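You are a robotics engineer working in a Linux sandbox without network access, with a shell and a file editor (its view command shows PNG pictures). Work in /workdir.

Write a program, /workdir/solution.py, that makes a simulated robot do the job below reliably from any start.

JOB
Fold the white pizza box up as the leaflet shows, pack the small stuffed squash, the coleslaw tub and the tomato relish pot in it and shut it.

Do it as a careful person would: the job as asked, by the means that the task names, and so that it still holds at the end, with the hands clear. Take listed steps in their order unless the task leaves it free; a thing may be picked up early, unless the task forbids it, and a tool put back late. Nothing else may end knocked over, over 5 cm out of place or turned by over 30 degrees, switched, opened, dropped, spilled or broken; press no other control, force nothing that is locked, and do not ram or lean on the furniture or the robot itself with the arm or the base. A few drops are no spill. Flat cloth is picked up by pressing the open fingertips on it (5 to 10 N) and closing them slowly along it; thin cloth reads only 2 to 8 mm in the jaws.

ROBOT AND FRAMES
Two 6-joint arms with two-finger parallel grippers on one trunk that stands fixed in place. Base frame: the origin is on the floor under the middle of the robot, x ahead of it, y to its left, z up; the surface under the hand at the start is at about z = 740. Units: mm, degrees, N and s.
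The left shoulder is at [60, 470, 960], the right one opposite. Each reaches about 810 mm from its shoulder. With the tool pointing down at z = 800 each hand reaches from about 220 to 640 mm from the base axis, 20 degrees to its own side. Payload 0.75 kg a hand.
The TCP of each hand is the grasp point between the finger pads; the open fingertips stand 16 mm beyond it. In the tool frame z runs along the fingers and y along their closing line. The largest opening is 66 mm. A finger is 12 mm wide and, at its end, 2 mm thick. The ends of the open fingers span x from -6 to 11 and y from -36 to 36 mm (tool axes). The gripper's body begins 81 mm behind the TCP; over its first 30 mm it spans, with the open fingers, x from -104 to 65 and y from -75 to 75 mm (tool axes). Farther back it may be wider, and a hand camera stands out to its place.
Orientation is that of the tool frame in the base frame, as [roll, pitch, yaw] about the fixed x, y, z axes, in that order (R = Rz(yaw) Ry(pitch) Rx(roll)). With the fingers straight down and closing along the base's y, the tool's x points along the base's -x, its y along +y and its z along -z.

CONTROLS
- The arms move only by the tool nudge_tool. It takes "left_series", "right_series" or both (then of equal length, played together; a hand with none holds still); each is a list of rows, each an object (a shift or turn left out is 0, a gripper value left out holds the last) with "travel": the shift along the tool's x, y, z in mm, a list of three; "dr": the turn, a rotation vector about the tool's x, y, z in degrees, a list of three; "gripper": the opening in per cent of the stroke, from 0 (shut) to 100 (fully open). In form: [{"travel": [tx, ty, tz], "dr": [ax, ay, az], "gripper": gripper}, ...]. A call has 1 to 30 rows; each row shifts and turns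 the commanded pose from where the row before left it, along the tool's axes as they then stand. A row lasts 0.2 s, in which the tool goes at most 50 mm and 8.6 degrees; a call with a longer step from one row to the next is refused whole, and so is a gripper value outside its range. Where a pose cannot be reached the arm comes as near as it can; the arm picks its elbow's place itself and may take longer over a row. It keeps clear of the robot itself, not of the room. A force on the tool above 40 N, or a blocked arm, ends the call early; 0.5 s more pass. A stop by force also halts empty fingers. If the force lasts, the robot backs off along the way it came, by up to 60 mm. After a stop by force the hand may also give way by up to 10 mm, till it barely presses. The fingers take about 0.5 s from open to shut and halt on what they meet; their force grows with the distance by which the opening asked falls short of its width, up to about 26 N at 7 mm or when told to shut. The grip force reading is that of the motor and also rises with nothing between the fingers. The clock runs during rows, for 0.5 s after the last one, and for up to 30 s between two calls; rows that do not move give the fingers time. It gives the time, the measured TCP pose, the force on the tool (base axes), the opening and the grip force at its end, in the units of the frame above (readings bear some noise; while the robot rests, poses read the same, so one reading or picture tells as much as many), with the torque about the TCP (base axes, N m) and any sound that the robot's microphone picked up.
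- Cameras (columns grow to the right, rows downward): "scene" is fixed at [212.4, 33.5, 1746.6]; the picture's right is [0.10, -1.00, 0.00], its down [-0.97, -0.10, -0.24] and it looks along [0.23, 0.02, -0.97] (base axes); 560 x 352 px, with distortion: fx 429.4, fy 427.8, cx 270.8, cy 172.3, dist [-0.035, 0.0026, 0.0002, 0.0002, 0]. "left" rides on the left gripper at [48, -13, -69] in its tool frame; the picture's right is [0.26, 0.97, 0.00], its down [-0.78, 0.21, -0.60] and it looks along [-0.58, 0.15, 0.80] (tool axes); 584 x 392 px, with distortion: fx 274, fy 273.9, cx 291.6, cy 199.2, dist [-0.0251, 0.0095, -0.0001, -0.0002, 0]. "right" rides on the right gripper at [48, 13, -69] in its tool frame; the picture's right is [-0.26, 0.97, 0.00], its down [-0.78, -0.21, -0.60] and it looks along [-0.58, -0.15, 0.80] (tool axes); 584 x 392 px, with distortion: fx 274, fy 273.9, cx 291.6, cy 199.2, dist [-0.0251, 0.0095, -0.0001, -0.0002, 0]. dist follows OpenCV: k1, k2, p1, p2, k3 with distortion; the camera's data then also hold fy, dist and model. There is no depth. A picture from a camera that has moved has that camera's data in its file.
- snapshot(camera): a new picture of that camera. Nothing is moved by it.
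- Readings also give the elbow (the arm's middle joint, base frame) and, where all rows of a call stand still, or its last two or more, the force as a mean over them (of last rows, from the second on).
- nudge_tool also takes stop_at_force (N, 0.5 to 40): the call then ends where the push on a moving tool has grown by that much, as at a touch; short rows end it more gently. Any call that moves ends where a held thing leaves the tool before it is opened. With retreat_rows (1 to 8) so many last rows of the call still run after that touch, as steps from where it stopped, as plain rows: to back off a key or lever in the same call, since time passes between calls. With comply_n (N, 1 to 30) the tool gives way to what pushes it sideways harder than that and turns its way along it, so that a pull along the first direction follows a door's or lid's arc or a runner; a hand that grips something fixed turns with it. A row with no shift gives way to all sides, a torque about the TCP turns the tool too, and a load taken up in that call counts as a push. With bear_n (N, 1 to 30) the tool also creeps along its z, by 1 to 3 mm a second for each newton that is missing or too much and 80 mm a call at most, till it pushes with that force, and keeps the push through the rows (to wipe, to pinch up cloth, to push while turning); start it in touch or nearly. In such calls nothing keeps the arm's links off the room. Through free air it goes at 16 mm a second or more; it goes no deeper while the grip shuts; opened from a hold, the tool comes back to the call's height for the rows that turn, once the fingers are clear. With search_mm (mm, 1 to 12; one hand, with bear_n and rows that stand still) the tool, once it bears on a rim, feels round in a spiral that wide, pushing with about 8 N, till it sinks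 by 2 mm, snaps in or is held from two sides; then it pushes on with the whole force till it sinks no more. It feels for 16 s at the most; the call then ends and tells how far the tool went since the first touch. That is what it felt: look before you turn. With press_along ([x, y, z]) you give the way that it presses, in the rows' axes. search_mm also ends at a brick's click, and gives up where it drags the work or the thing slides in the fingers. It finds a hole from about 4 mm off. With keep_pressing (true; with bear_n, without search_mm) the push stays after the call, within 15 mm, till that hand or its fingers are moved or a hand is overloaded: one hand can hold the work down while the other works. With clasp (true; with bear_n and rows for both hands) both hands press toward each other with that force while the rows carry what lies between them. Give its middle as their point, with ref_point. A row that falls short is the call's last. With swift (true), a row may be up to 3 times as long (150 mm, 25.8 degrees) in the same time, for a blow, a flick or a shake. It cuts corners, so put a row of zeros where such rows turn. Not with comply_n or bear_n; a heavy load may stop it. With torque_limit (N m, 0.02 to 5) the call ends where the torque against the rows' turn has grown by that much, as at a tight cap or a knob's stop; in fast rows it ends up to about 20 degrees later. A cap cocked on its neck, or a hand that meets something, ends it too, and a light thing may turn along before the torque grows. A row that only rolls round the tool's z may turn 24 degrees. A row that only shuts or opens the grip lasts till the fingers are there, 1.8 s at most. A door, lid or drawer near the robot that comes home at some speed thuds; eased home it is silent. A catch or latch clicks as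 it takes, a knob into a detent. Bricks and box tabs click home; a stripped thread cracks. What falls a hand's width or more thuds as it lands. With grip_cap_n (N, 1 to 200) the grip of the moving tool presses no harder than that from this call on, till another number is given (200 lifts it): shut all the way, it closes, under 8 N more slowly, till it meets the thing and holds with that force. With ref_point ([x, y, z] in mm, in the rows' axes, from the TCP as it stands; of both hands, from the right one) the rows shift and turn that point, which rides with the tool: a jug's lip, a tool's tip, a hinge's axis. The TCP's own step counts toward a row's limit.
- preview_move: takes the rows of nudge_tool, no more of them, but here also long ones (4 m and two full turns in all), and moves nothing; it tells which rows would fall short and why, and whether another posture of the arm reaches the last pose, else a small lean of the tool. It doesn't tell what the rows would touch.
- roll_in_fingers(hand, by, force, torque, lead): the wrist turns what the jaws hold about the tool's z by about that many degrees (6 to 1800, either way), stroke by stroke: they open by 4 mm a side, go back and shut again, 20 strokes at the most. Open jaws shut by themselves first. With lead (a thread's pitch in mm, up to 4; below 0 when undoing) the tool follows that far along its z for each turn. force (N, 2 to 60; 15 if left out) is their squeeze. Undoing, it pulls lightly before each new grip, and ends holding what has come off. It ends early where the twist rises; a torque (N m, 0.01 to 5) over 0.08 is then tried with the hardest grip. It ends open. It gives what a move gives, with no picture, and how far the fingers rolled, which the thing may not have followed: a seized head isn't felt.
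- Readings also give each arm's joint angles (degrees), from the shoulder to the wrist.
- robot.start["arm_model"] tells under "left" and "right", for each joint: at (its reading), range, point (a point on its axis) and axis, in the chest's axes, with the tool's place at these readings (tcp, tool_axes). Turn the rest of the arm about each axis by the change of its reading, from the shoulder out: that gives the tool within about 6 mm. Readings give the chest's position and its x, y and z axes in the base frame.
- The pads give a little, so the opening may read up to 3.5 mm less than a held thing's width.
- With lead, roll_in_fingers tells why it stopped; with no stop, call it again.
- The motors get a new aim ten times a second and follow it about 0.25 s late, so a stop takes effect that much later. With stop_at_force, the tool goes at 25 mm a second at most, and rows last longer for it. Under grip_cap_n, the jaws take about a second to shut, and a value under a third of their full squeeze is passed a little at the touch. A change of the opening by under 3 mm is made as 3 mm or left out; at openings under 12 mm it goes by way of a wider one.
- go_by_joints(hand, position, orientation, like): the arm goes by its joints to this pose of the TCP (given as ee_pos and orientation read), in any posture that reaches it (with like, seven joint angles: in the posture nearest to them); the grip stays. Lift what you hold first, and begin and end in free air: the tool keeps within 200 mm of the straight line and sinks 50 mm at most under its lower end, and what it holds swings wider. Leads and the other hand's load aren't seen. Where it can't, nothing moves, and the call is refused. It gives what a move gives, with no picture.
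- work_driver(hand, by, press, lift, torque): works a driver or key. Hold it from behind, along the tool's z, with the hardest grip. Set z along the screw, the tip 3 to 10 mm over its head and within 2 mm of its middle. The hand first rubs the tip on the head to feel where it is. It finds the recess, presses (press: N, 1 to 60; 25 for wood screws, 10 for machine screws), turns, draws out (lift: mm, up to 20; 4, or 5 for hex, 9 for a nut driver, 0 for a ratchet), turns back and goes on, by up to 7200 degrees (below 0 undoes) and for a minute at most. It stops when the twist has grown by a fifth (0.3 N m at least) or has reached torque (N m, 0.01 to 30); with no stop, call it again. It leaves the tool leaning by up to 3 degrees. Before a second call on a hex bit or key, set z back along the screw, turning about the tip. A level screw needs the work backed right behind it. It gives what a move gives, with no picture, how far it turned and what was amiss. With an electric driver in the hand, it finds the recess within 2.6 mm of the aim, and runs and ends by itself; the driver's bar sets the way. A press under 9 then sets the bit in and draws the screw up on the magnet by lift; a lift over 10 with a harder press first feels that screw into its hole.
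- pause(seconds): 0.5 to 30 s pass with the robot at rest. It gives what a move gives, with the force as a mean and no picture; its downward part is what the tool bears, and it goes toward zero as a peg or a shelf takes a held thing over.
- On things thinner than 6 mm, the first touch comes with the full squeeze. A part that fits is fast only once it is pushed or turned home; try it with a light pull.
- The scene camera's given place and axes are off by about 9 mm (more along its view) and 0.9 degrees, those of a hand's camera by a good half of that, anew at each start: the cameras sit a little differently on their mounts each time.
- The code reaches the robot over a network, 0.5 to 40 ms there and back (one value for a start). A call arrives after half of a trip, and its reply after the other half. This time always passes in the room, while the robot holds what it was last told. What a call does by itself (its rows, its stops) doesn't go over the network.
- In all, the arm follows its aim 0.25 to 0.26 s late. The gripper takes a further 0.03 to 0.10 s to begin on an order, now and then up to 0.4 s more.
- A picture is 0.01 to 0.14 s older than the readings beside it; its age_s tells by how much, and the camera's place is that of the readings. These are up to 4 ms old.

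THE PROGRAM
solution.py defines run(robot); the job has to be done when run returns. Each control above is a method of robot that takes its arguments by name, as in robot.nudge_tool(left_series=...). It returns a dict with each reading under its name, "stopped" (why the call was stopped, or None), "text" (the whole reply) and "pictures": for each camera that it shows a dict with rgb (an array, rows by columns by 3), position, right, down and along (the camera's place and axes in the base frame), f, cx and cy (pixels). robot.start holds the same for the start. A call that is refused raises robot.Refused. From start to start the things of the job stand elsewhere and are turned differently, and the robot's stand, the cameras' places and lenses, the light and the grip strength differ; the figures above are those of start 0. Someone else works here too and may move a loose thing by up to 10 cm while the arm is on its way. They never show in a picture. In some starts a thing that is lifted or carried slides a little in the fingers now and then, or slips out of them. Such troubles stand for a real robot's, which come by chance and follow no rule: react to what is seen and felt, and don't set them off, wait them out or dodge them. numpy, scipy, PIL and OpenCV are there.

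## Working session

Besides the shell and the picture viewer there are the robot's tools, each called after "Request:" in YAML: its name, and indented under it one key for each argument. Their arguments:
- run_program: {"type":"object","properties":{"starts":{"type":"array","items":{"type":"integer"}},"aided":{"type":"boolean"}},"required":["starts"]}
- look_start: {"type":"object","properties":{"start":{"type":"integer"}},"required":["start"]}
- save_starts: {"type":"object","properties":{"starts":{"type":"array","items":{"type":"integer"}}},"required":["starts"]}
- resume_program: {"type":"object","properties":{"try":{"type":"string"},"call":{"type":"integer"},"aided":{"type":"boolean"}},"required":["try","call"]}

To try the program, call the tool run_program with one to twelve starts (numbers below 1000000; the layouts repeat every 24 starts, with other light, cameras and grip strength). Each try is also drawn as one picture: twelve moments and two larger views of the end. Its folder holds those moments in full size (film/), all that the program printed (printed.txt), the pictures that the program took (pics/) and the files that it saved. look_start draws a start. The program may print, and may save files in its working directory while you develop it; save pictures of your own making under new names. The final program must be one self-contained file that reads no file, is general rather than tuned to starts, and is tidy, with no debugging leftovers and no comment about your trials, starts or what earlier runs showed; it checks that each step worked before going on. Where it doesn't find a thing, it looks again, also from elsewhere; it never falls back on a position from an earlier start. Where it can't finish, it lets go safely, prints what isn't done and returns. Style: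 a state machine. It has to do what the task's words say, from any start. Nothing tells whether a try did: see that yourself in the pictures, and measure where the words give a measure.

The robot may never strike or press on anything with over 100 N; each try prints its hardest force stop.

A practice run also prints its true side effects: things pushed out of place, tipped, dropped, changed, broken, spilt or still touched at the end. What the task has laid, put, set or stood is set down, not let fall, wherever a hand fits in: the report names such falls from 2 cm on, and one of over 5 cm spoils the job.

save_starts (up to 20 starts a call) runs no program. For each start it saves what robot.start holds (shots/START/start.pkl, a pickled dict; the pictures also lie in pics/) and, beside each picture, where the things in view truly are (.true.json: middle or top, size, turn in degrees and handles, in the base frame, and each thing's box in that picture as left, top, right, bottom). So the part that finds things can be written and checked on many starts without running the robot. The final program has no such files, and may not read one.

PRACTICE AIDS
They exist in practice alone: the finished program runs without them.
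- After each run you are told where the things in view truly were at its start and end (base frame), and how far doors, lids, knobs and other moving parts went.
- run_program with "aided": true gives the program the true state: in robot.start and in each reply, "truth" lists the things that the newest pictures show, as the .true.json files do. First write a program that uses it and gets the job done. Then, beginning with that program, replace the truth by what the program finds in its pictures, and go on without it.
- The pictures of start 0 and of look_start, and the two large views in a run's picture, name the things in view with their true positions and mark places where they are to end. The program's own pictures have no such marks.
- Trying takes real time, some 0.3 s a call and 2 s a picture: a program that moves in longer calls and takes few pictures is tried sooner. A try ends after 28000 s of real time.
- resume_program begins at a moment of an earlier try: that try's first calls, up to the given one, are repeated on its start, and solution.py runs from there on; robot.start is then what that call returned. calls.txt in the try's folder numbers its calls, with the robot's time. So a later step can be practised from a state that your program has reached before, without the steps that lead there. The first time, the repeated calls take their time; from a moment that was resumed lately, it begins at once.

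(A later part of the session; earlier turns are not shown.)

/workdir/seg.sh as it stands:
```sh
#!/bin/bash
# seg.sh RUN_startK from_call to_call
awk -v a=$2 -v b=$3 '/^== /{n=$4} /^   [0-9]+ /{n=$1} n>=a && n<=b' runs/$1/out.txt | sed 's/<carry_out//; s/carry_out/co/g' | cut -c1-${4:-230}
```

```bash
cd /workdir; ./seg.sh 105_start89 470 680 200
```

```text
   470 touch:1356<land r e [-0.2 -0.5 -1.2] tip [47.7 -260.0 1.8] F [0.5 0.7 16.4] op 65.7/0 box 442,-74 -9
  LOOK 99 right 29 0.83 blur 0.9 moved [1.2 1.7] 0.2 err [6.7 -4.2] -0.4 rise 0.0 [0.1 -0.3] iw 91(98)~2.0 0.0s
   472 load:1557<land r e [-1.9 0.3 -0.3] tip [48.1 -260.1 2.7] F [-6.0 -5.2 29.5] op 65.0/0 box 442,-74 -9
   473 sweep:1595 r e [-2.0 0.2 0.9] tip [48.2 -260.7 3.8] F [-4.6 -3.8 17.1] op 42.9/0 fl=112 box 442,-74 -9
   474 sweep:1595 r e [-1.9 -3.4 0.8] tip [48.0 -263.3 3.9] F [-3.6 -2.9 17.5] op 23.9/0 fl=142 box 442,-75 -9
   475 sweep:1595 r e [-1.2 -4.2 0.9] tip [48.5 -262.2 3.4] F [-0.4 -1.7 19.9] op 19.0/9 fl=172 box 442,-75 -9
   477 sweep:1597 r e [-1.3 -0.9 1.1] tip [48.5 -261.9 3.7] F [0.9 2.5 10.0] op 56.2/0 fl=98 box 443,-74 -9
   478 straighten:1607 r e [0.6 -2.1 0.2] tip [49.1 -262.5 2.9] F [-1.6 -1.3 17.8] op 65.7/0 box 443,-74 -9
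   479 withdraw:1341 r e [-3.0 -4.2 0.6] tip [46.0 -260.2 88.4] F [3.9 1.8 -2.1] op 66.1/0 box 443,-74 -9
  LOOK 100 right 32 0.94 blur 1.6 moved [-3.7 -1.2] 1.0 err [2.0 -5.6] 0.6 rise -1.1 [-0.2 0.1] iw 91(98)~2.0 fl 100(98)~0.8 0.2s
== bend_flaps call 480 t 738 cpu 31 angles ns=90 fs=87 nfe=89 ffe=89 nbe=95 fbe=98 fw=91 wt=81 iw=91 nw=51 fwg=43 fl=100
== raise_lid call 480 t 738 cpu 31 angles ns=90 fs=87 nfe=89 ffe=89 nbe=95 fbe=98 fw=91 wt=81 iw=91 nw=51 fwg=43 fl=100
 STEP RaiseLid {'wing': -1, 'finger': 1} margin 46 at [444.1 -79.8] -8 cpu 0.0
   481 park:436<enlist r e [-22.9 -3.7 -10.8] tip [-61.8 -481.8 239.2] F [3.0 0.5 0.4] op 66.1/0 box 443,-74 -9
   482 travel:430<calibrate l e [-0.5 -1.2 -5.2] tip [-105.7 81.9 124.8] F [-3.4 2.1 0.5] op 66.1/0 box 443,-74 -9
   484 travel:430<calibrate l e [1.5 2.6 -4.0] tip [-32.4 133.3 135.9] F [3.8 -2.7 -0.5] op 66.1/0 box 443,-74 -9
   486 travel:430<calibrate l e [1.4 -2.4 3.3] tip [-83.6 58.2 103.4] F [-2.6 2.1 1.2] op 66.1/0 box 443,-74 -9
   488 travel:430<calibrate l e [-2.1 -0.7 -5.2] tip [-161.8 15.7 134.8] F [3.2 -3.9 -0.4] op 66.1/0 box 443,-74 -9
   490 travel:430<calibrate l e [2.1 0.8 0.5] tip [-105.1 35.7 100.5] F [-2.3 4.7 0.1] op 66.1/0 box 443,-74 -9
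   492 travel:430<calibrate l e [-0.6 -0.0 -1.8] tip [-139.5 119.8 178.2] F [4.0 -4.3 -1.0] op 66.1/0 box 443,-74 -9
  CAL left ['62 0.65 1.0', '71 0.72 0.8', '67 0.67 0.7', '84 0.65 0.9', '48 0.64 1.5', '88 0.66 1.2'] [45.1 -10.4 -77.5]
  offsets [-0.8 -0.4 0.7 1.5 -0.5 -2.1] [-1.7 -10.2 -0.4] res [[-1.6, 0.3, 1.8], [1.3, -0.4, 0.0], [0.2, -1.2, 0.2], [0.1, 0.8, -0.3], [1.9, 1.0, -3.8], [-2.1, -0.7, 0.6]] err [2.0 -5.6 0.0] 0.5350244
   494 travel:430<approach l e [2.7 0.4 2.9] tip [-15.4 10.7 95.7] F [-2.9 3.2 0.8] op 66.1/0 box 443,-74 -9
  LOOK 107 left 91 0.84 blur 0.9 moved [0.2 -0.9] -0.0 err [2.2 -6.4] 0.5 rise 0.1 [-0.1 0.0] 0.1s
   496 co:1871<step l e [0.4 3.0 0.2] tip [-17.7 12.4 12.9] F [-1.2 1.2 1.2] op 0.0/26 box 443,-74 -9
   497 touch:1356 l e [0.2 2.8 0.6] tip [-17.7 12.2 3.4] F [2.2 -1.7 23.8] op 0.0/26 box 443,-74 -9
   498 travel:430<approach r e [4.6 11.1 -7.2] tip [-82.5 -206.4 89.5] F [-0.0 -1.2 1.2] op 66.1/0 box 443,-74 -9
  LOOK 108 right 43 0.73 blur 1.1 moved [1.6 3.4] -0.5 err [3.8 -3.0] 0.0 rise 1.3 [-0.2 -0.1] 0.3s
   500 home_in:408<lift r e [5.9 9.9 -7.0] tip [-81.5 -203.8 3.3] F [-1.2 -2.2 0.4] op 52.1/0 box 443,-74 -9
   501 home_in:412<lift r e [3.1 4.6 -0.0] tip [-84.2 -208.7 10.6] F [0.6 2.4 -2.6] op 52.1/0 box 443,-74 -9
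   502 home_in:412<lift r e [0.0 -1.1 0.4] tip [-87.4 -214.9 10.8] F [2.1 2.0 -3.5] op 52.1/0 box 443,-74 -9
   503 lift:1888 r e [-3.0 0.6 2.3] tip [-94.0 -213.0 12.7] F [-3.6 -1.3 2.3] op 1.9/33 nw=89 box 442,-74 -9
   504 lift:1891 r e [-4.5 -13.2 14.0] tip [-93.7 -149.8 129.2] F [1.6 0.2 -13.5] op 2.7/16 nw=87 box 440,-77 -9 z750 t6
   506 lift:1895 r e [-8.7 -2.1 8.7] tip [-91.8 -188.0 83.5] F [1.9 9.2 -6.8] op 2.3/16 box 437,-79 -10
   507 lift:1896 r e [-2.1 -10.0 9.5] tip [-81.6 -196.5 84.9] F [2.8 3.3 -0.9] op 50.5/0 bw=18 nw=51 box 437,-79 -10
   508 withdraw:1341<lift r e [-12.0 -19.0 0.6] tip [-91.2 -228.9 162.3] F [2.4 3.1 -1.0] op 66.1/0 box 437,-79 -10
  LOOK 109 right 66 0.77 blur 1.1 moved [-5.3 -7.5] -0.7 err [3.7 -4.6] 0.4 rise -0.2 [-0.1 -0.1] bw 18(18)~1.0 nw 51(51)~1.1 0.4s
   510 travel:430<lean_over r e [8.1 -0.8 6.2] tip [16.9 -347.3 73.1] F [-2.7 0.2 2.3] op 66.1/0 box 437,-79 -10
   511 home_in:408<lean_over r e [1.7 3.7 -0.4] tip [8.3 -310.5 57.0] F [1.3 0.1 -2.8] op 66.1/0 box 437,-79 -10
   512 home_in:412<lean_over r e [1.8 -1.4 5.3] tip [8.1 -318.1 62.3] F [2.0 -0.5 -2.7] op 66.1/0 box 437,-79 -10
   513 home_in:412<lean_over r e [2.6 -0.2 0.4] tip [8.6 -317.0 57.4] F [-2.3 -0.4 1.0] op 66.1/0 box 437,-79 -10
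   514 lean_over:1906 r e [3.9 1.8 5.4] tip [10.5 -261.1 48.3] F [1.0 0.1 1.4] op 66.1/0 box 436,-79 -10
   515 lean_over:1907 r e [-10.9 -8.9 18.6] tip [-5.7 -85.0 181.2] F [0.1 -0.7 -2.9] op 66.1/0 bw=86 l=9 box 436,-79 -10
   516 lean_over:1909 r e [-3.5 -3.0 1.0] tip [1.4 -81.6 163.3] F [-3.2 -1.3 8.8] op 47.1/4 l=11 fl=115 box 436,-79 -10
   517 lean_over:1912 l e [-0.8 0.8 -1.1] tip [-28.3 182.1 136.7] F [4.2 -2.4 -0.4] op 0.0/26 fl=116 box 437,-79 -10
   518 lean_over:1914 r e [18.6 3.4 34.3] tip [7.4 -52.1 136.9] F [-2.8 -4.2 2.3] op 50.2/1 bw=91 l=24 fl=135 box 467,-17 -15
   520 lean_over:1916 r e [-6.8 -2.7 -9.4] tip [-6.1 -370.8 160.6] F [3.9 1.2 -2.4] op 65.7/0 bw=44 fl=99 box 480,68 -12
   521 park:436 r e [-2.7 -19.1 -2.6] tip [-20.2 -645.6 247.2] F [0.3 -0.2 -1.4] op 65.7/0 box 480,68 -12
   522 co:1879<step l e [-1.9 0.6 1.5] tip [-47.2 27.9 139.3] F [3.8 -2.0 -0.8] op 65.7/0 box 480,68 -12
  LOOK 110 left 54 0.64 blur 1.4 moved [11.3 150.4] -2.2 err [-2.7 -6.4] 0.1 rise -0.9 [-0.1 0.4] bw 46(44)~1.8 l 30(24)~7.0 nw 38(51)~6.0 fwg 38(42)~6.0 0.7s
   524 travel:430<find l e [0.2 -2.5 -0.4] tip [-57.7 78.6 231.0] F [-6.1 2.9 -1.5] op 65.7/0 l=10 box 480,68 -12
  LOOK 111 left FAILED box 480,68 -12
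   526 travel:430<find l e [-0.1 -2.3 -0.0] tip [-102.3 -30.2 231.3] F [-5.4 3.9 -3.0] op 65.7/0 box 480,68 -12
  LOOK 112 left 91 0.67 blur 1.8 moved [5.0 -0.3] 0.1 err [2.3 -6.7] 0.3 rise -1.4 [-0.2 0.0] l 9(10)~2.3 nw 51(51)~1.1 fwg 38(42)~6.0 1.2s
== raise_lid call 527 t 841 cpu 39 angles ns=90 fs=88 nfe=89 ffe=89 nbe=95 fbe=97 fw=90 wt=83 iw=94 bw=45 l=9 nw=51 fwg=38 fl=100
 CARRY Slide [-55.0 83.6 28.0] [480.9 61.0] -12 -> [420.9 -59.0] -12
   529 travel:430<approach l e [-2.5 2.5 1.1] tip [-55.6 79.0 89.1] F [0.3 0.8 1.8] op 65.7/0 box 480,68 -12
  LOOK 113 left 25 0.69 blur 1.3 moved [-0.7 -0.7] -0.1 err [1.6 -7.5] 0.1 rise -0.3 [-0.0 0.0] fwg 38(42)~6.0 0.5s
   531 home_in:408<carry l e [-0.2 2.3 0.4] tip [-53.8 78.4 62.4] F [0.4 -0.6 1.3] op 23.9/0 box 480,68 -12
   532 carry:1090<g l e [0.3 1.4 -0.2] tip [-53.4 77.4 27.8] F [0.3 -0.3 0.7] op 23.9/0 box 480,68 -12
   533 carry:1091<g l e [0.6 0.9 -1.0] tip [-54.2 75.0 27.0] F [1.6 -1.0 8.6] op 8.4/33 wt=82 box 480,69 -13
   534 carry:1093<g l e [0.1 -1.2 -1.1] tip [-52.8 74.5 27.9] F [-4.8 3.3 1.1] op 8.4/33 box 420,-51 -12
   535 withdraw:1341<carry l e [-0.2 -0.2 -5.2] tip [-53.1 75.5 82.8] F [0.9 -0.8 -2.2] op 65.7/0 iw=96 box 420,-51 -12
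  LOOK 114 left 28 0.68 blur 1.6 moved [-0.0 -1.0] 0.2 err [2.5 -8.7] 0.5 rise -0.1 [-0.0 0.1] fwg 38(42)~6.0 0.4s
 STEP RaiseLid {'wing': 1, 'finger': 1} margin 51 at [420.6 -60.0] -12 cpu 2.2
   538 travel:430<approach l e [1.2 1.8 0.9] tip [-16.3 -2.0 93.7] F [0.7 -0.7 1.6] op 65.7/0 box 420,-51 -12
  LOOK 115 left 55 0.83 blur 1.4 moved [-0.6 1.5] -0.3 err [1.9 -7.2] 0.2 rise -0.0 [-0.2 0.0] fwg 38(42)~6.0 0.2s
   540 co:1871<step l e [1.0 0.2 1.2] tip [-17.1 -2.0 14.0] F [-0.3 -0.6 1.3] op 0.0/26 box 420,-51 -12
   541 touch:1356 l e [-0.0 1.1 0.1] tip [-18.2 -1.1 3.0] F [0.4 -2.5 21.6] op 0.0/25 box 420,-51 -12
   542 travel:430<lean_over r e [2.5 6.7 -5.1] tip [6.1 -280.0 148.8] F [-0.4 0.6 1.5] op 65.7/0 box 420,-51 -12
   543 home_in:408<lean_over r e [4.1 5.5 0.6] tip [7.1 -247.3 145.4] F [2.3 -0.2 -1.0] op 65.7/0 box 420,-51 -12
   544 home_in:412<lean_over r e [0.2 -0.3 4.9] tip [3.6 -254.3 149.4] F [2.7 0.4 -1.8] op 65.7/0 box 420,-51 -12
   545 lean_over:1906 r e [1.0 1.4 11.2] tip [4.8 -198.5 141.7] F [-2.2 -0.3 1.6] op 65.7/0 bw=46 box 419,-51 -12
   546 lean_over:1907 r e [0.6 -3.5 27.8] tip [3.9 -81.6 190.6] F [0.2 -0.4 -3.2] op 65.7/0 bw=82 l=15 box 419,-51 -12
   547 lean_over:1909 r e [0.8 -2.5 0.6] tip [3.8 -83.5 163.0] F [-2.7 -0.3 7.2] op 46.7/3 bw=79 l=20 fl=109 box 419,-51 -12
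   548 lean_over:1912 l e [-0.1 0.1 0.2] tip [-28.8 167.7 138.0] F [4.3 -1.6 -1.6] op 0.0/26 box 420,-51 -12
   549 lean_over:1914 r e [21.9 10.8 41.4] tip [8.6 -30.7 143.1] F [-2.1 -4.8 2.0] op 50.2/1 bw=91 l=33 fl=116 box 446,-5 -14
   551 lean_over:1916 r e [-3.5 -0.6 -11.7] tip [1.2 -301.6 158.1] F [3.5 0.4 -2.1] op 66.1/0 l=16 fl=99 box 450,27 -15
   552 park:436 r e [4.1 -22.9 3.3] tip [38.7 -602.0 253.1] F [0.9 -0.0 -2.2] op 66.1/0 bw=45 box 450,27 -15
   553 co:1879<step l e [-2.7 0.2 2.8] tip [-49.0 82.9 140.6] F [0.6 0.2 -1.9] op 66.1/0 box 450,27 -15
  LOOK 116 left FAILED box 450,27 -15
   555 travel:430<find l e [0.0 -2.7 -1.1] tip [-122.5 -14.5 230.1] F [2.4 -2.1 -1.4] op 66.1/0 box 450,27 -15
  LOOK 117 left 110 0.76 blur 1.7 moved [14.1 83.2] -2.2 err [2.9 -6.3] 1.0 rise -0.2 [-0.1 -0.1] bw 45(45)~1.7 l 16(16)~2.0 nw 50(51)~1.0 fwg 39(42)~4.8 1.6s
== raise_lid call 556 t 913 cpu 44 angles ns=89 fs=88 nfe=89 ffe=89 nbe=95 fbe=97 fw=90 wt=84 iw=95 bw=45 l=16 nw=50 fwg=39 fl=99
 CARRY Slide [-55.0 83.6 28.0] [451.2 20.2] -14 -> [415.2 -59.8] -14
   557 travel:430<approach l e [0.8 -0.2 1.1] tip [-52.8 76.0 89.1] F [0.7 0.6 1.9] op 66.1/0 box 450,27 -15
  LOOK 118 left 26 0.69 blur 1.6 moved [-0.9 -1.3] 0.1 err [2.0 -7.6] 1.2 rise 0.3 [0.0 -0.0] fwg 39(42)~4.8 0.4s
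   559 home_in:408<carry l e [0.7 0.5 -0.0] tip [-54.0 75.4 62.0] F [0.1 0.2 2.0] op 24.3/0 box 450,27 -15
   560 carry:1090<g l e [1.0 0.3 0.2] tip [-53.7 75.2 28.2] F [0.5 -0.2 1.5] op 24.3/0 box 450,27 -15
   561 carry:1091<g l e [0.4 -0.2 -1.0] tip [-54.3 74.7 27.0] F [1.7 0.1 4.5] op 8.4/33 box 450,27 -15
   562 carry:1093<g l e [-1.4 0.1 -0.4] tip [-52.6 74.9 28.5] F [-4.1 3.5 1.5] op 8.4/33 box 412,-51 -15
   563 withdraw:1341<carry l e [-1.0 0.8 -4.7] tip [-52.2 75.7 83.3] F [0.8 -0.4 -1.2] op 65.7/0 box 412,-51 -15
  LOOK 119 left 27 0.71 blur 1.4 moved [-1.8 -0.4] -0.3 err [3.6 -8.1] 0.8 rise 0.0 [0.0 -0.0] fwg 39(42)~4.8 0.4s
 STEP RaiseLid {'wing': 1, 'finger': 1} margin 55 at [413.4 -59.8] -14 cpu 2.4
   566 travel:430<approach l e [0.7 1.5 1.8] tip [-15.8 -1.9 94.6] F [0.2 -0.5 2.0] op 65.7/0 box 412,-51 -15
  LOOK 120 left 56 0.81 blur 1.3 moved [0.3 1.3] -0.4 err [3.8 -6.9] 0.4 rise 0.7 [-0.1 0.0] fwg 39(42)~4.8 0.2s
   568 co:1871<step l e [1.0 0.3 1.5] tip [-15.2 -1.7 14.3] F [1.2 -0.3 1.7] op 0.0/26 box 412,-51 -15
   569 touch:1356 l e [0.8 0.7 1.2] tip [-16.6 -0.5 4.0] F [3.8 -3.4 21.1] op 0.0/26 box 413,-52 -15
   570 travel:430<lean_over r e [4.8 8.0 -6.8] tip [10.9 -258.8 157.4] F [1.0 0.7 2.0] op 66.1/0 box 412,-52 -15
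   571 home_in:408<lean_over r e [3.8 6.3 1.4] tip [9.3 -226.5 156.6] F [3.1 0.5 -3.8] op 66.1/0 box 412,-52 -15
   572 home_in:412<lean_over r e [-1.8 -0.0 2.7] tip [3.4 -234.3 157.7] F [3.3 0.5 -1.4] op 66.1/0 box 412,-52 -15
   573 lean_over:1906 r e [-2.4 1.7 12.3] tip [2.0 -178.4 153.2] F [-2.3 -1.9 0.7] op 66.1/0 bw=48 box 412,-52 -15
   574 lean_over:1907 r e [3.1 -3.5 29.0] tip [7.4 -80.8 191.7] F [0.5 -0.9 -2.1] op 66.1/0 bw=77 l=22 box 412,-52 -15
   575 lean_over:1909 r e [0.5 -2.3 -0.3] tip [4.4 -82.4 162.1] F [-2.3 -1.8 5.4] op 46.7/2 bw=74 l=26 fl=107 box 412,-52 -15
   576 lean_over:1909 r e [0.7 -2.8 -1.9] tip [4.7 -83.2 160.2] F [-2.0 -2.1 9.1] op 47.5/5 bw=72 l=29 box 412,-52 -15
   577 lean_over:1912 l e [1.7 -0.5 -0.5] tip [-26.7 168.0 137.3] F [3.8 -1.6 -1.7] op 0.0/26 box 413,-52 -15
   578 lean_over:1914 r e [27.3 11.5 43.7] tip [11.6 -44.5 145.1] F [-2.7 -4.3 0.5] op 50.2/1 bw=88 fl=124 box 449,7 -17
   580 lean_over:1916 r e [-4.7 -2.3 -14.5] tip [-2.8 -320.3 155.3] F [3.1 1.1 -1.7] op 66.1/0 l=16 fl=99 box 456,40 -18
   581 park:436 r e [8.3 -27.3 5.1] tip [72.1 -618.1 254.9] F [0.1 0.0 -1.4] op 66.1/0 bw=45 box 456,40 -18
   582 co:1879<step l e [-0.5 -0.2 2.3] tip [-50.2 65.8 140.1] F [-0.8 0.1 0.0] op 66.1/0 box 456,40 -18
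  LOOK 121 left FAILED box 456,40 -18
   584 travel:430<find l e [-1.6 -4.5 -1.5] tip [-9.1 -141.3 229.7] F [-6.4 5.2 -1.8] op 66.1/0 box 456,40 -18
  LOOK 122 left 57 0.69 blur 2.2 moved [13.7 94.2] -2.1 err [-1.4 -12.0] 1.3 rise 1.4 [-0.2 1.2] nbe 90(94)~1.0 bw 41(45)~2.3 l 22(16)~2.7 nw 38(51)~6.0 fwg 42(42)~2.0 1.2s
== raise_lid call 585 t 984 cpu 49 angles ns=90 fs=89 nfe=89 ffe=89 nbe=90 fbe=97 fw=87 wt=84 iw=95 bw=41 l=22 nw=38 fwg=42 fl=98
== pack call 585 t 984 cpu 49 angles ns=90 fs=89 nfe=89 ffe=89 nbe=90 fbe=97 fw=87 wt=84 iw=95 bw=41 l=22 nw=38 fwg=42 fl=98
   586 park:436<find_food l e [-0.8 -4.0 0.4] tip [-274.9 432.5 250.4] F [3.0 1.8 -0.1] op 66.1/0 box 456,40 -18
  SPOT 123 scene relish pot 0.99 [471.0 274.5 750.0] 0 level 750.0 err [1.0 -7.5] -3
  SPOT 123 scene coleslaw tub 1.00 [395.5 271.0 750.0] 0 level 750.0 err [2.5 -7.0] -3
  SPOT 123 scene squash 0.80 [280.5 266.5 750.0] -2 level 750.0 err [7.5 -3.5] -6
 STEP Pack {'pick': Grip(side=-1, heading=np.float64(19.56101078474455), tilt=21, roll=0), 'place': Grip(side=-1, heading=-30, tilt=21, roll=0)} margin 43 at [451.0 29.0] -17 cpu 0.0
   588 travel:430<aim l e [-1.1 -1.3 0.3] tip [-80.1 210.3 64.8] F [-0.6 0.6 0.8] op 66.1/0 box 456,40 -18
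  SPOT 124 left relish pot 0.87 [471.5 274.9 747.9] 0 level 750.0 err [1.5 -7.1] -3
   590 home_in:408<take l e [0.6 1.7 0.3] tip [-65.7 223.5 52.1] F [-2.7 0.0 1.2] op 66.1/0 box 456,40 -18
   591 home_in:412<take l e [1.0 -0.4 -0.1] tip [-65.2 221.3 51.7] F [-2.1 1.1 0.8] op 66.1/0 box 456,40 -18
   592 take:2227 l e [0.6 -1.3 -0.0] tip [-55.4 228.4 18.2] F [-2.3 1.4 1.9] op 66.1/0 box 456,40 -18
   593 take:2228 l e [2.2 -0.0 -0.0] tip [-53.8 229.6 18.2] F [-2.2 0.5 1.5] op 37.6/6 box 456,40 -18
   594 carry:2234 l e [-0.7 1.4 -1.5] tip [-16.6 117.7 71.6] F [-4.1 1.1 0.6] op 37.6/6 pot 470,166,819 t1 B[-25.6 124.2] box 456,40 -18
  LOOK 125 scene 85 0.74 blur 1.6 moved [5.4 8.0] -1.5 err [3.9 -3.9] -0.3 rise 4.9 [0.0 -0.4] nbe 90(94)~1.9 l 21(16)~1.9 nw 49(51)~2.0 2.2s
   596 carry:2234 l e [0.2 1.3 -5.4] tip [43.7 -52.8 19.6] F [1.4 -0.6 1.1] op 37.6/5 pot 476,-10,766 t1 B[34.5 -41.4] box 456,40 -18
   597 carry:2234<set_down l e [0.1 1.2 -0.8] tip [43.7 -52.8 11.2] F [-6.2 2.4 3.7] op 37.6/5 pot 475,-10,758 t1 B[33.5 -41.7] box 456,40 -18
   598 set_down:2241 l e [0.5 0.4 -1.8] tip [44.1 -53.7 10.2] F [-0.6 0.0 1.7] op 65.7/0 box 456,40 -18
   599 co:2318<pack l e [1.0 0.5 -6.1] tip [35.1 -48.4 94.9] F [7.9 -4.4 -2.6] op 65.7/0 box 456,40 -18
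== pack call 599 t 1012 cpu 52 angles ns=90 fs=89 nfe=89 ffe=89 nbe=90 fbe=97 fw=87 wt=84 iw=95 bw=41 l=22 nw=38 fwg=42 fl=98
 STEP Pack {'pick': Grip(side=-1, heading=np.float64(-75.67406831495664), tilt=14, roll=0), 'place': Grip(side=-1, heading=-30, tilt=14, roll=0)} margin 45 at [451.0 29.0] -17 cpu 0.0
   600 travel:430<aim l e [-1.3 -0.2 1.6] tip [-144.1 223.0 79.8] F [0.3 -0.4 1.2] op 65.7/0 box 456,40 -18
  SPOT 126 left coleslaw tub 0.87 [391.1 266.7 747.7] 0 level 750.0 err [-1.9 -11.3] -3
   602 home_in:408<take l e [1.0 -1.5 1.4] tip [-135.0 201.0 62.4] F [-2.3 0.7 1.1] op 65.7/0 box 456,40 -18
   603 home_in:412<take l e [1.1 0.1 0.0] tip [-135.0 202.6 61.0] F [-3.5 0.3 0.6] op 65.7/0 box 456,40 -18
   604 take:2227 l e [1.0 1.6 0.8] tip [-130.5 196.8 26.9] F [-2.8 0.9 1.5] op 65.7/0 box 456,40 -18
   605 take:2228 l e [2.4 0.0 0.4] tip [-129.0 195.2 26.4] F [-3.3 0.8 0.9] op 52.1/5 box 456,40 -18
   606 carry:2234 l e [-0.7 0.8 -2.0] tip [-63.5 122.9 78.8] F [-3.7 0.8 -0.8] op 52.1/5 tub 433,188,822 t1 B[-67.6 133.6] box 456,40 -18
  LOOK 127 scene 94 0.78 blur 1.6 moved [5.7 8.2] -1.5 err [4.2 -3.7] -0.3 rise 5.0 [0.1 -0.3] nbe 90(94)~1.8 l 21(16)~1.9 nw 49(51)~2.0 0.3s
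   608 carry:2234 l e [0.7 1.7 -3.2] tip [41.2 14.4 29.7] F [0.3 -0.3 0.9] op 52.1/4 tub 497,52,772 t1 B[35.3 24.1] box 456,40 -18
   609 carry:2234<set_down l e [0.9 0.5 -0.2] tip [41.5 13.2 19.7] F [-1.6 0.4 3.9] op 52.1/5 tub 497,51,762 t0 B[35.6 23.1] box 456,40 -18
   610 set_down:2241 l e [-0.6 0.8 -4.1] tip [39.9 13.5 15.8] F [1.5 -0.4 0.3] op 66.1/0 box 456,40 -18
   611 co:2318<pack l e [-0.0 -0.5 -6.5] tip [34.1 15.8 103.5] F [2.3 -0.8 -2.6] op 66.1/0 box 456,40 -18
== pack call 611 t 1030 cpu 53 angles ns=90 fs=89 nfe=89 ffe=89 nbe=90 fbe=97 fw=87 wt=84 iw=95 bw=41 l=22 nw=38 fwg=42 fl=98
 STEP Pack {'pick': Grip(side=-1, heading=np.float64(-2.5), tilt=0, roll=0), 'place': Grip(side=-1, heading=90, tilt=0, roll=0)} margin 49 at [451.0 29.0] -17 cpu 0.0
   612 travel:430<aim l e [-1.7 1.2 3.1] tip [-269.8 153.5 103.7] F [2.3 -1.1 -1.1] op 66.1/0 box 456,40 -18
  SPOT 128 left squash 0.99 [270.0 262.0 756.3] 4 level 750.0 err [-3.0 -8.0] 1
   614 home_in:408<take l e [-1.2 0.5 1.5] tip [-249.5 153.0 62.9] F [-1.5 1.5 0.8] op 66.1/0 box 456,40 -18
   615 home_in:412<take l e [0.9 0.1 -0.3] tip [-247.4 152.6 61.1] F [-2.7 0.7 1.1] op 66.1/0 box 456,40 -18
   616 take:2227 l e [-0.2 1.2 -0.3] tip [-248.6 153.7 25.1] F [-0.2 -0.1 1.9] op 66.1/0 box 456,40 -18
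   617 take:2228 l e [-0.3 1.0 -1.5] tip [-248.6 153.5 23.9] F [-0.5 -0.5 4.0] op 55.9/5 squash 273,273,768 t0 B[-246.0 165.0] box 456,40 -18
   618 carry:2234 l e [-0.6 -0.4 -3.2] tip [-168.0 81.4 77.0] F [-3.0 0.8 -1.4] op 55.9/5 squash 326,181,821 t0 B[-167.2 93.9] box 456,40 -18
  LOOK 129 scene 88 0.76 blur 1.6 moved [5.3 7.8] -1.5 err [3.8 -4.1] -0.2 rise 4.1 [0.1 -0.4] nbe 90(94)~1.8 l 21(16)~1.9 nw 49(51)~1.9 0.3s
   620 carry:2234 l e [0.1 1.4 -4.6] tip [-45.2 -21.6 27.6] F [0.5 0.4 -1.0] op 55.9/5 squash 407,46,772 t1 B[-48.5 -9.4] box 456,40 -18
   621 carry:2234<set_down l e [0.2 0.7 -1.7] tip [-45.0 -22.3 17.5] F [0.2 -0.3 -0.6] op 55.9/5 squash 407,46,762 t0 B[-48.5 -9.4] box 456,40 -18
   622 set_down:2241 l e [0.0 0.6 -2.1] tip [-45.1 -22.5 17.1] F [0.6 -0.0 0.8] op 65.7/0 box 456,40 -18
   623 co:2318<pack l e [0.2 -0.1 -4.5] tip [-45.0 -23.0 105.7] F [1.2 -0.9 -2.6] op 65.7/0 box 456,40 -18
== pack call 623 t 1050 cpu 53 angles ns=90 fs=89 nfe=89 ffe=89 nbe=90 fbe=97 fw=87 wt=84 iw=95 bw=41 l=22 nw=38 fwg=42 fl=98
   624 park:436<check_packing l e [-1.3 -3.5 1.2] tip [-275.2 433.0 251.1] F [3.0 1.0 1.1] op 65.7/0 box 456,40 -18
== tuck_lid call 625 t 1054 cpu 54 angles ns=90 fs=89 nfe=89 ffe=89 nbe=90 fbe=97 fw=87 wt=84 iw=95 bw=41 l=22 nw=38 fwg=42 fl=98
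 CARRY Slide [-101.7 40.0 28.0] [451.0 29.0] -17 -> [391.0 -131.0] -67
   626 travel:430<approach l e [-0.6 -0.6 0.3] tip [-104.5 25.2 88.4] F [1.1 -0.8 1.0] op 65.7/0 box 456,40 -18
  LOOK 131 left 37 0.66 blur 1.5 moved [3.1 4.9] -0.6 err [1.6 -7.0] 0.6 rise -0.4 [0.1 0.0] l 21(16)~1.9 nw 52(51)~1.1 0.6s
   628 home_in:408<carry l e [0.5 2.1 -2.6] tip [-100.0 34.0 59.4] F [1.4 -0.5 0.8] op 23.6/0 box 456,40 -18
   629 home_in:412<carry l e [1.5 -0.7 1.8] tip [-99.0 31.3 63.8] F [-3.9 2.1 0.8] op 23.6/0 box 456,40 -18
   630 carry:1090<g l e [0.2 -1.5 4.1] tip [-100.3 30.4 32.1] F [0.5 0.1 1.0] op 23.6/0 box 456,40 -18
   631 carry:1091<g l e [0.6 -1.7 2.7] tip [-98.6 29.6 30.7] F [0.4 0.2 12.5] op 1.9/34 box 455,41 -18
   632 carry:1093<g l e [5.7 4.8 1.8] tip [-92.7 35.3 30.8] F [-5.3 6.7 3.2] op 1.9/33 squash 371,-79,761 t0 B[-47.4 -10.6] tub 434,-142,762 t0 B[35.8 21.3] pot 375,-167,758 t0 B[34.6 -42.8] box 400,-
   633 withdraw:1341<carry l e [1.4 -1.6 -6.1] tip [-91.7 26.2 81.9] F [4.6 0.5 -1.9] op 65.7/0 box 400,-118 -66
  LOOK 132 left FAILED box 400,-118 -66
   635 travel:430<find l e [-2.5 0.9 -1.0] tip [-154.5 -49.1 225.1] F [3.7 0.5 0.2] op 65.7/0 box 400,-118 -66
  LOOK 133 left 97 0.73 blur 1.6 moved [0.4 12.5] 1.0 err [8.8 -1.0] 0.3 rise 0.9 [-0.2 -0.0] l 20(16)~1.7 nw 50(51)~1.2 0.9s
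 STEP Clasp {} margin 39 at [402.7 -126.4] -66 cpu 2.8
   637 park:436<enlist l e [3.0 -2.4 0.7] tip [-626.4 201.5 250.6] F [1.7 3.3 -0.1] op 65.7/0 box 400,-118 -66
   638 travel:430<approach r e [8.1 3.2 -2.7] tip [203.1 -106.4 221.8] F [-0.5 -3.5 -0.8] op 66.1/0 box 400,-118 -66
  LOOK 134 right 75 0.71 blur 1.7 moved [-3.5 1.0] -0.9 err [5.3 0.0] -0.6 rise 0.8 [-0.1 0.2] bw 44(45)~1.5 l 21(16)~2.5 nw 45(51)~5.0 fwg 46(42)~4.1 fl 98(99)~2.0 2.8s
   640 travel:430<look l e [-0.4 2.2 -1.6] tip [-181.3 -105.7 223.3] F [-3.8 -0.7 -0.5] op 65.7/0 box 400,-118 -66
  LOOK 135 left 77 0.74 blur 1.8 moved [2.6 -2.1] 0.9 err [7.8 -2.0] 0.3 rise 0.6 [-0.2 0.2] bw 44(45)~1.0 l 21(16)~2.3 nw 45(51)~3.2 fwg 46(42)~4.1 fl 98(99)~2.0 1.5s
   642 home_in:408 l e [-1.1 3.4 -1.9] tip [-137.0 -128.4 143.7] F [-3.0 2.3 0.6] op 0.0/26 box 400,-118 -66
   643 home_in:412 l e [0.4 -0.9 -0.3] tip [-135.4 -132.7 145.4] F [-3.1 2.2 0.6] op 0.0/26 box 400,-118 -66
   644 home_in:408 r e [-14.2 21.1 7.2] tip [128.0 -112.4 154.1] F [1.2 2.8 -1.2] op 0.0/26 box 400,-118 -66
   645 home_in:412 r e [5.2 4.1 -0.2] tip [148.6 -129.7 145.9] F [0.8 2.3 -1.0] op 0.0/26 box 400,-118 -66
   646 home_in:412 r e [2.5 -2.1 -0.7] tip [145.8 -136.4 145.0] F [-0.0 0.9 -1.4] op 0.0/26 box 400,-118 -66
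   647 both:1963<lay_in l e [2.9 0.2 2.5] tip [-100.3 -121.1 152.9] F [-4.5 2.5 0.2] op 0.0/26 r e [-8.0 -0.6 4.8] tip [103.7 -123.9 155.2] F [0.9 -2.6 -0.2] op 0.0/26 box 399,-118 -66
   648 both:1963<lay_in l e [3.8 -2.8 2.3] tip [-98.2 -9.8 133.6] F [3.4 0.1 -0.9] op 0.0/26 r e [-2.9 0.5 13.0] tip [110.9 -8.4 143.9] F [0.0 -2.7 0.1] op 0.0/25 box 399,-118 -66
   649 both:1963<lay_in l e [5.4 -4.4 6.1] tip [-93.2 -2.1 132.1] F [-3.8 0.1 0.5] op 0.0/26 r e [-4.5 1.4 14.2] tip [106.2 2.0 139.8] F [0.2 -3.7 0.0] op 0.0/26 box 399,-118 -66
   650 both:1963<lay_in l e [6.2 -5.9 7.7] tip [-88.8 5.0 128.0] F [-4.0 -1.0 0.6] op 0.0/25 r e [-6.1 1.5 15.8] tip [101.6 10.8 135.5] F [-0.1 -4.0 -1.1] op 0.0/26 box 399,-118 -66
   651 both:1963<lay_in l e [8.0 -7.3 8.3] tip [-83.6 11.6 122.5] F [-4.6 -1.0 0.6] op 0.0/26 r e [-8.8 1.3 16.9] tip [95.9 18.7 130.4] F [1.1 -4.2 -0.4] op 0.0/26 box 399,-118 -66
   652 both:1963<lay_in l e [8.5 -6.3 8.2] tip [-83.0 21.9 114.1] F [-4.4 0.2 1.2] op 0.0/26 r e [-7.0 3.4 18.2] tip [98.0 30.2 123.5] F [-0.8 -3.8 0.4] op 0.0/26 box 399,-118 -66
   653 both:1963<lay_in l e [9.2 -7.2 10.1] tip [-82.2 29.7 107.2] F [-2.5 -0.8 1.1] op 0.0/26 r e [-5.9 4.5 18.8] tip [99.4 40.0 115.2] F [-0.0 -3.6 0.4] op 0.0/26 box 399,-118 -66
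   654 both:1963<bring_down l e [9.5 -8.7 9.5] tip [-81.8 34.3 97.4] F [-3.8 -0.5 1.5] op 0.0/26 r e [-4.6 6.3 20.5] tip [100.9 48.0 107.5] F [-0.2 -4.3 0.4] op 0.0/25 box 399,-118 -66
   655 both:1963<bring_down l e [9.3 -8.1 8.7] tip [-82.1 37.8 86.9] F [-4.4 -0.6 1.5] op 0.0/26 r e [-2.5 7.2 20.0] tip [103.2 51.8 97.3] F [0.6 -4.9 -0.4] op 0.0/26 box 399,-118 -66
   656 both:1963<bring_down l e [10.4 -7.1 11.0] tip [-80.8 40.8 79.4] F [-3.9 -1.6 1.2] op 0.0/26 r e [-2.0 8.5 20.4] tip [103.9 55.1 87.8] F [-0.2 -4.3 0.7] op 0.0/26 box 399,-118 -66
   657 both:1963<bring_down l e [9.8 -8.3 9.7] tip [-87.2 41.7 66.0] F [-4.6 -1.4 0.4] op 0.0/26 r e [-3.4 14.6 25.3] tip [108.1 63.7 80.9] F [0.1 -2.8 0.8] op 0.0/26 box 399,-118 -66
   658 both:1963<bring_down l e [9.5 -9.2 9.4] tip [-94.2 41.4 64.6] F [-4.9 -1.8 0.6] op 0.0/26 r e [-1.4 17.8 25.4] tip [117.0 67.6 80.0] F [0.3 -0.1 -2.1] op 0.0/26 box 399,-118 -66
   659 both:1963<bring_down l e [9.4 -9.2 9.0] tip [-101.0 41.8 63.7] F [-5.9 -0.8 0.0] op 0.0/26 r e [-0.5 19.3 26.9] tip [124.5 69.8 81.3] F [-0.2 0.2 -2.0] op 0.0/26 box 399,-118 -66
   660 both:1963<bring_down l e [10.5 -8.6 9.2] tip [-99.7 45.8 54.1] F [-5.2 -1.4 1.4] op 0.0/26 r e [0.2 23.5 36.2] tip [125.5 77.6 80.7] F [0.8 -4.6 0.5] op 0.0/26 box 399,-118 -66
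   661 both:1963<bring_down l e [11.8 -9.0 10.5] tip [-101.5 46.4 45.1] F [-8.6 -1.3 3.0] op 0.0/25 r e [-0.0 24.4 36.5] tip [121.7 83.3 70.8] F [1.0 -5.7 1.9] op 0.0/25 tub 435,-144,762 t0 B[35.8 22.
   662 both:1963<bring_down l e [12.2 -8.7 11.9] tip [-102.5 48.0 35.9] F [-6.8 -2.3 3.6] op 0.0/26 r e [0.7 25.3 36.2] tip [121.2 85.5 59.9] F [1.8 -4.2 1.2] op 0.0/26 ns=92 squash 373,-80,761 t0 B[-
   663 both:1963<bring_down l e [11.9 -8.6 11.2] tip [-104.7 49.8 24.6] F [-5.3 -1.0 3.0] op 0.0/26 r e [1.2 27.3 36.2] tip [119.9 89.3 49.1] F [-0.3 -4.5 0.3] op 0.0/26 bw=43 tub 436,-147,762 t0 B[35
   664 both:1963<bring_down l e [12.6 -6.8 11.0] tip [-107.0 49.7 15.6] F [-7.1 -2.1 2.6] op 0.0/26 r e [1.2 28.5 37.0] tip [116.0 92.5 41.1] F [0.3 -5.5 0.4] op 0.0/26 squash 374,-84,761 t0 B[-48.5 -
   665 leave:2013 l e [1.1 -1.6 -2.6] tip [-144.0 53.9 72.0] F [5.3 1.6 -1.8] op 0.0/26 r e [42.7 20.3 36.1] tip [183.1 85.9 110.2] F [-0.5 2.9 -1.1] op 0.0/26 box 402,-125 -68
   666 park:436<leave l e [2.5 0.5 3.3] tip [-640.8 183.0 253.2] F [-0.1 2.3 -0.1] op 65.7/0 box 402,-125 -68
   667 leave:2016 r e [45.1 11.1 33.2] tip [185.9 76.6 147.3] F [-0.0 0.4 -2.3] op 66.1/0 box 402,-125 -68
  LOOK 136 right FAILED box 402,-125 -68
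   669 travel:430<decide r e [19.5 1.6 15.2] tip [125.2 -100.7 250.0] F [-1.4 3.2 0.4] op 66.1/0 box 402,-125 -68
  LOOK 137 right 96 0.78 blur 1.5 moved [7.5 -1.6] -1.8 err [5.6 -0.4] -0.4 rise -0.1 [-0.0 0.1] bw 42(43)~1.0 l 20(15)~1.2 nw 52(51)~6.0 fwg 42(42)~1.0 fl 97(99)~1.9 1.2s
PRINT tuck lid: the lid would not come down
== tuck_lid call 670 t 1129 cpu 63 angles ns=91 fs=89 nfe=90 ffe=90 nbe=94 fbe=97 fw=90 wt=83 iw=94 bw=42 l=20 nw=52 fwg=42 fl=97
 STEP Clasp {} margin 39 at [403.7 -130.3] -68 cpu 0.0
   671 travel:430<approach r e [7.9 -1.1 -2.8] tip [198.3 -112.8 222.0] F [0.8 4.3 0.2] op 66.1/0 box 402,-125 -68
  LOOK 138 right 78 0.71 blur 1.7 moved [-0.5 -0.1] 0.1 err [5.1 -0.5] -0.3 rise 0.5 [-0.1 0.3] bw 43(43)~0.8 l 20(15)~1.5 nw 52(51)~6.0 fwg 42(42)~1.8 fl 97(99)~2.0 3.2s
   673 travel:430<look l e [-0.0 -2.3 -0.9] tip [-180.5 -111.9 224.0] F [-3.4 -0.5 0.7] op 65.7/0 box 402,-125 -68
  LOOK 139 left 75 0.74 blur 1.9 moved [2.8 -1.0] 0.8 err [7.9 -1.5] 0.5 rise 0.5 [-0.3 0.2] bw 43(43)~1.0 l 20(15)~1.8 nw 44(51)~2.8 fwg 42(42)~2.0 fl 97(99)~2.0 1.4s
   675 home_in:408 l e [-0.2 0.9 -1.7] tip [-135.7 -138.3 142.3] F [-3.9 1.1 1.1] op 0.0/26 box 402,-125 -68
   676 home_in:408 r e [-16.8 21.2 6.1] tip [127.2 -119.8 150.6] F [0.2 3.4 -0.1] op 0.0/24 box 402,-125 -68
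   677 home_in:412 r e [3.3 7.5 2.0] tip [148.9 -133.4 145.7] F [0.0 2.8 -1.3] op 0.0/24 box 402,-125 -68
   678 home_in:412 r e [3.0 -1.6 -2.0] tip [148.5 -143.2 141.4] F [0.2 -0.1 -2.8] op 0.0/24 box 402,-125 -68
   679 both:1963<lay_in l e [2.4 0.2 1.8] tip [-100.9 -129.3 150.9] F [-5.2 1.8 0.8] op 0.0/26 r e [-6.1 -0.6 4.5] tip [106.4 -130.9 153.7] F [0.3 -2.0 0.5] op 0.0/24 box 402,-125 -68
   680 both:1963<lay_in l e [4.0 -3.2 4.4] tip [-98.6 -11.9 135.7] F [2.1 0.0 0.2] op 0.0/26 r e [-1.0 0.3 14.3] tip [113.0 -9.2 145.4] F [0.4 -3.1 0.1] op 0.0/24 box 402,-125 -68
```

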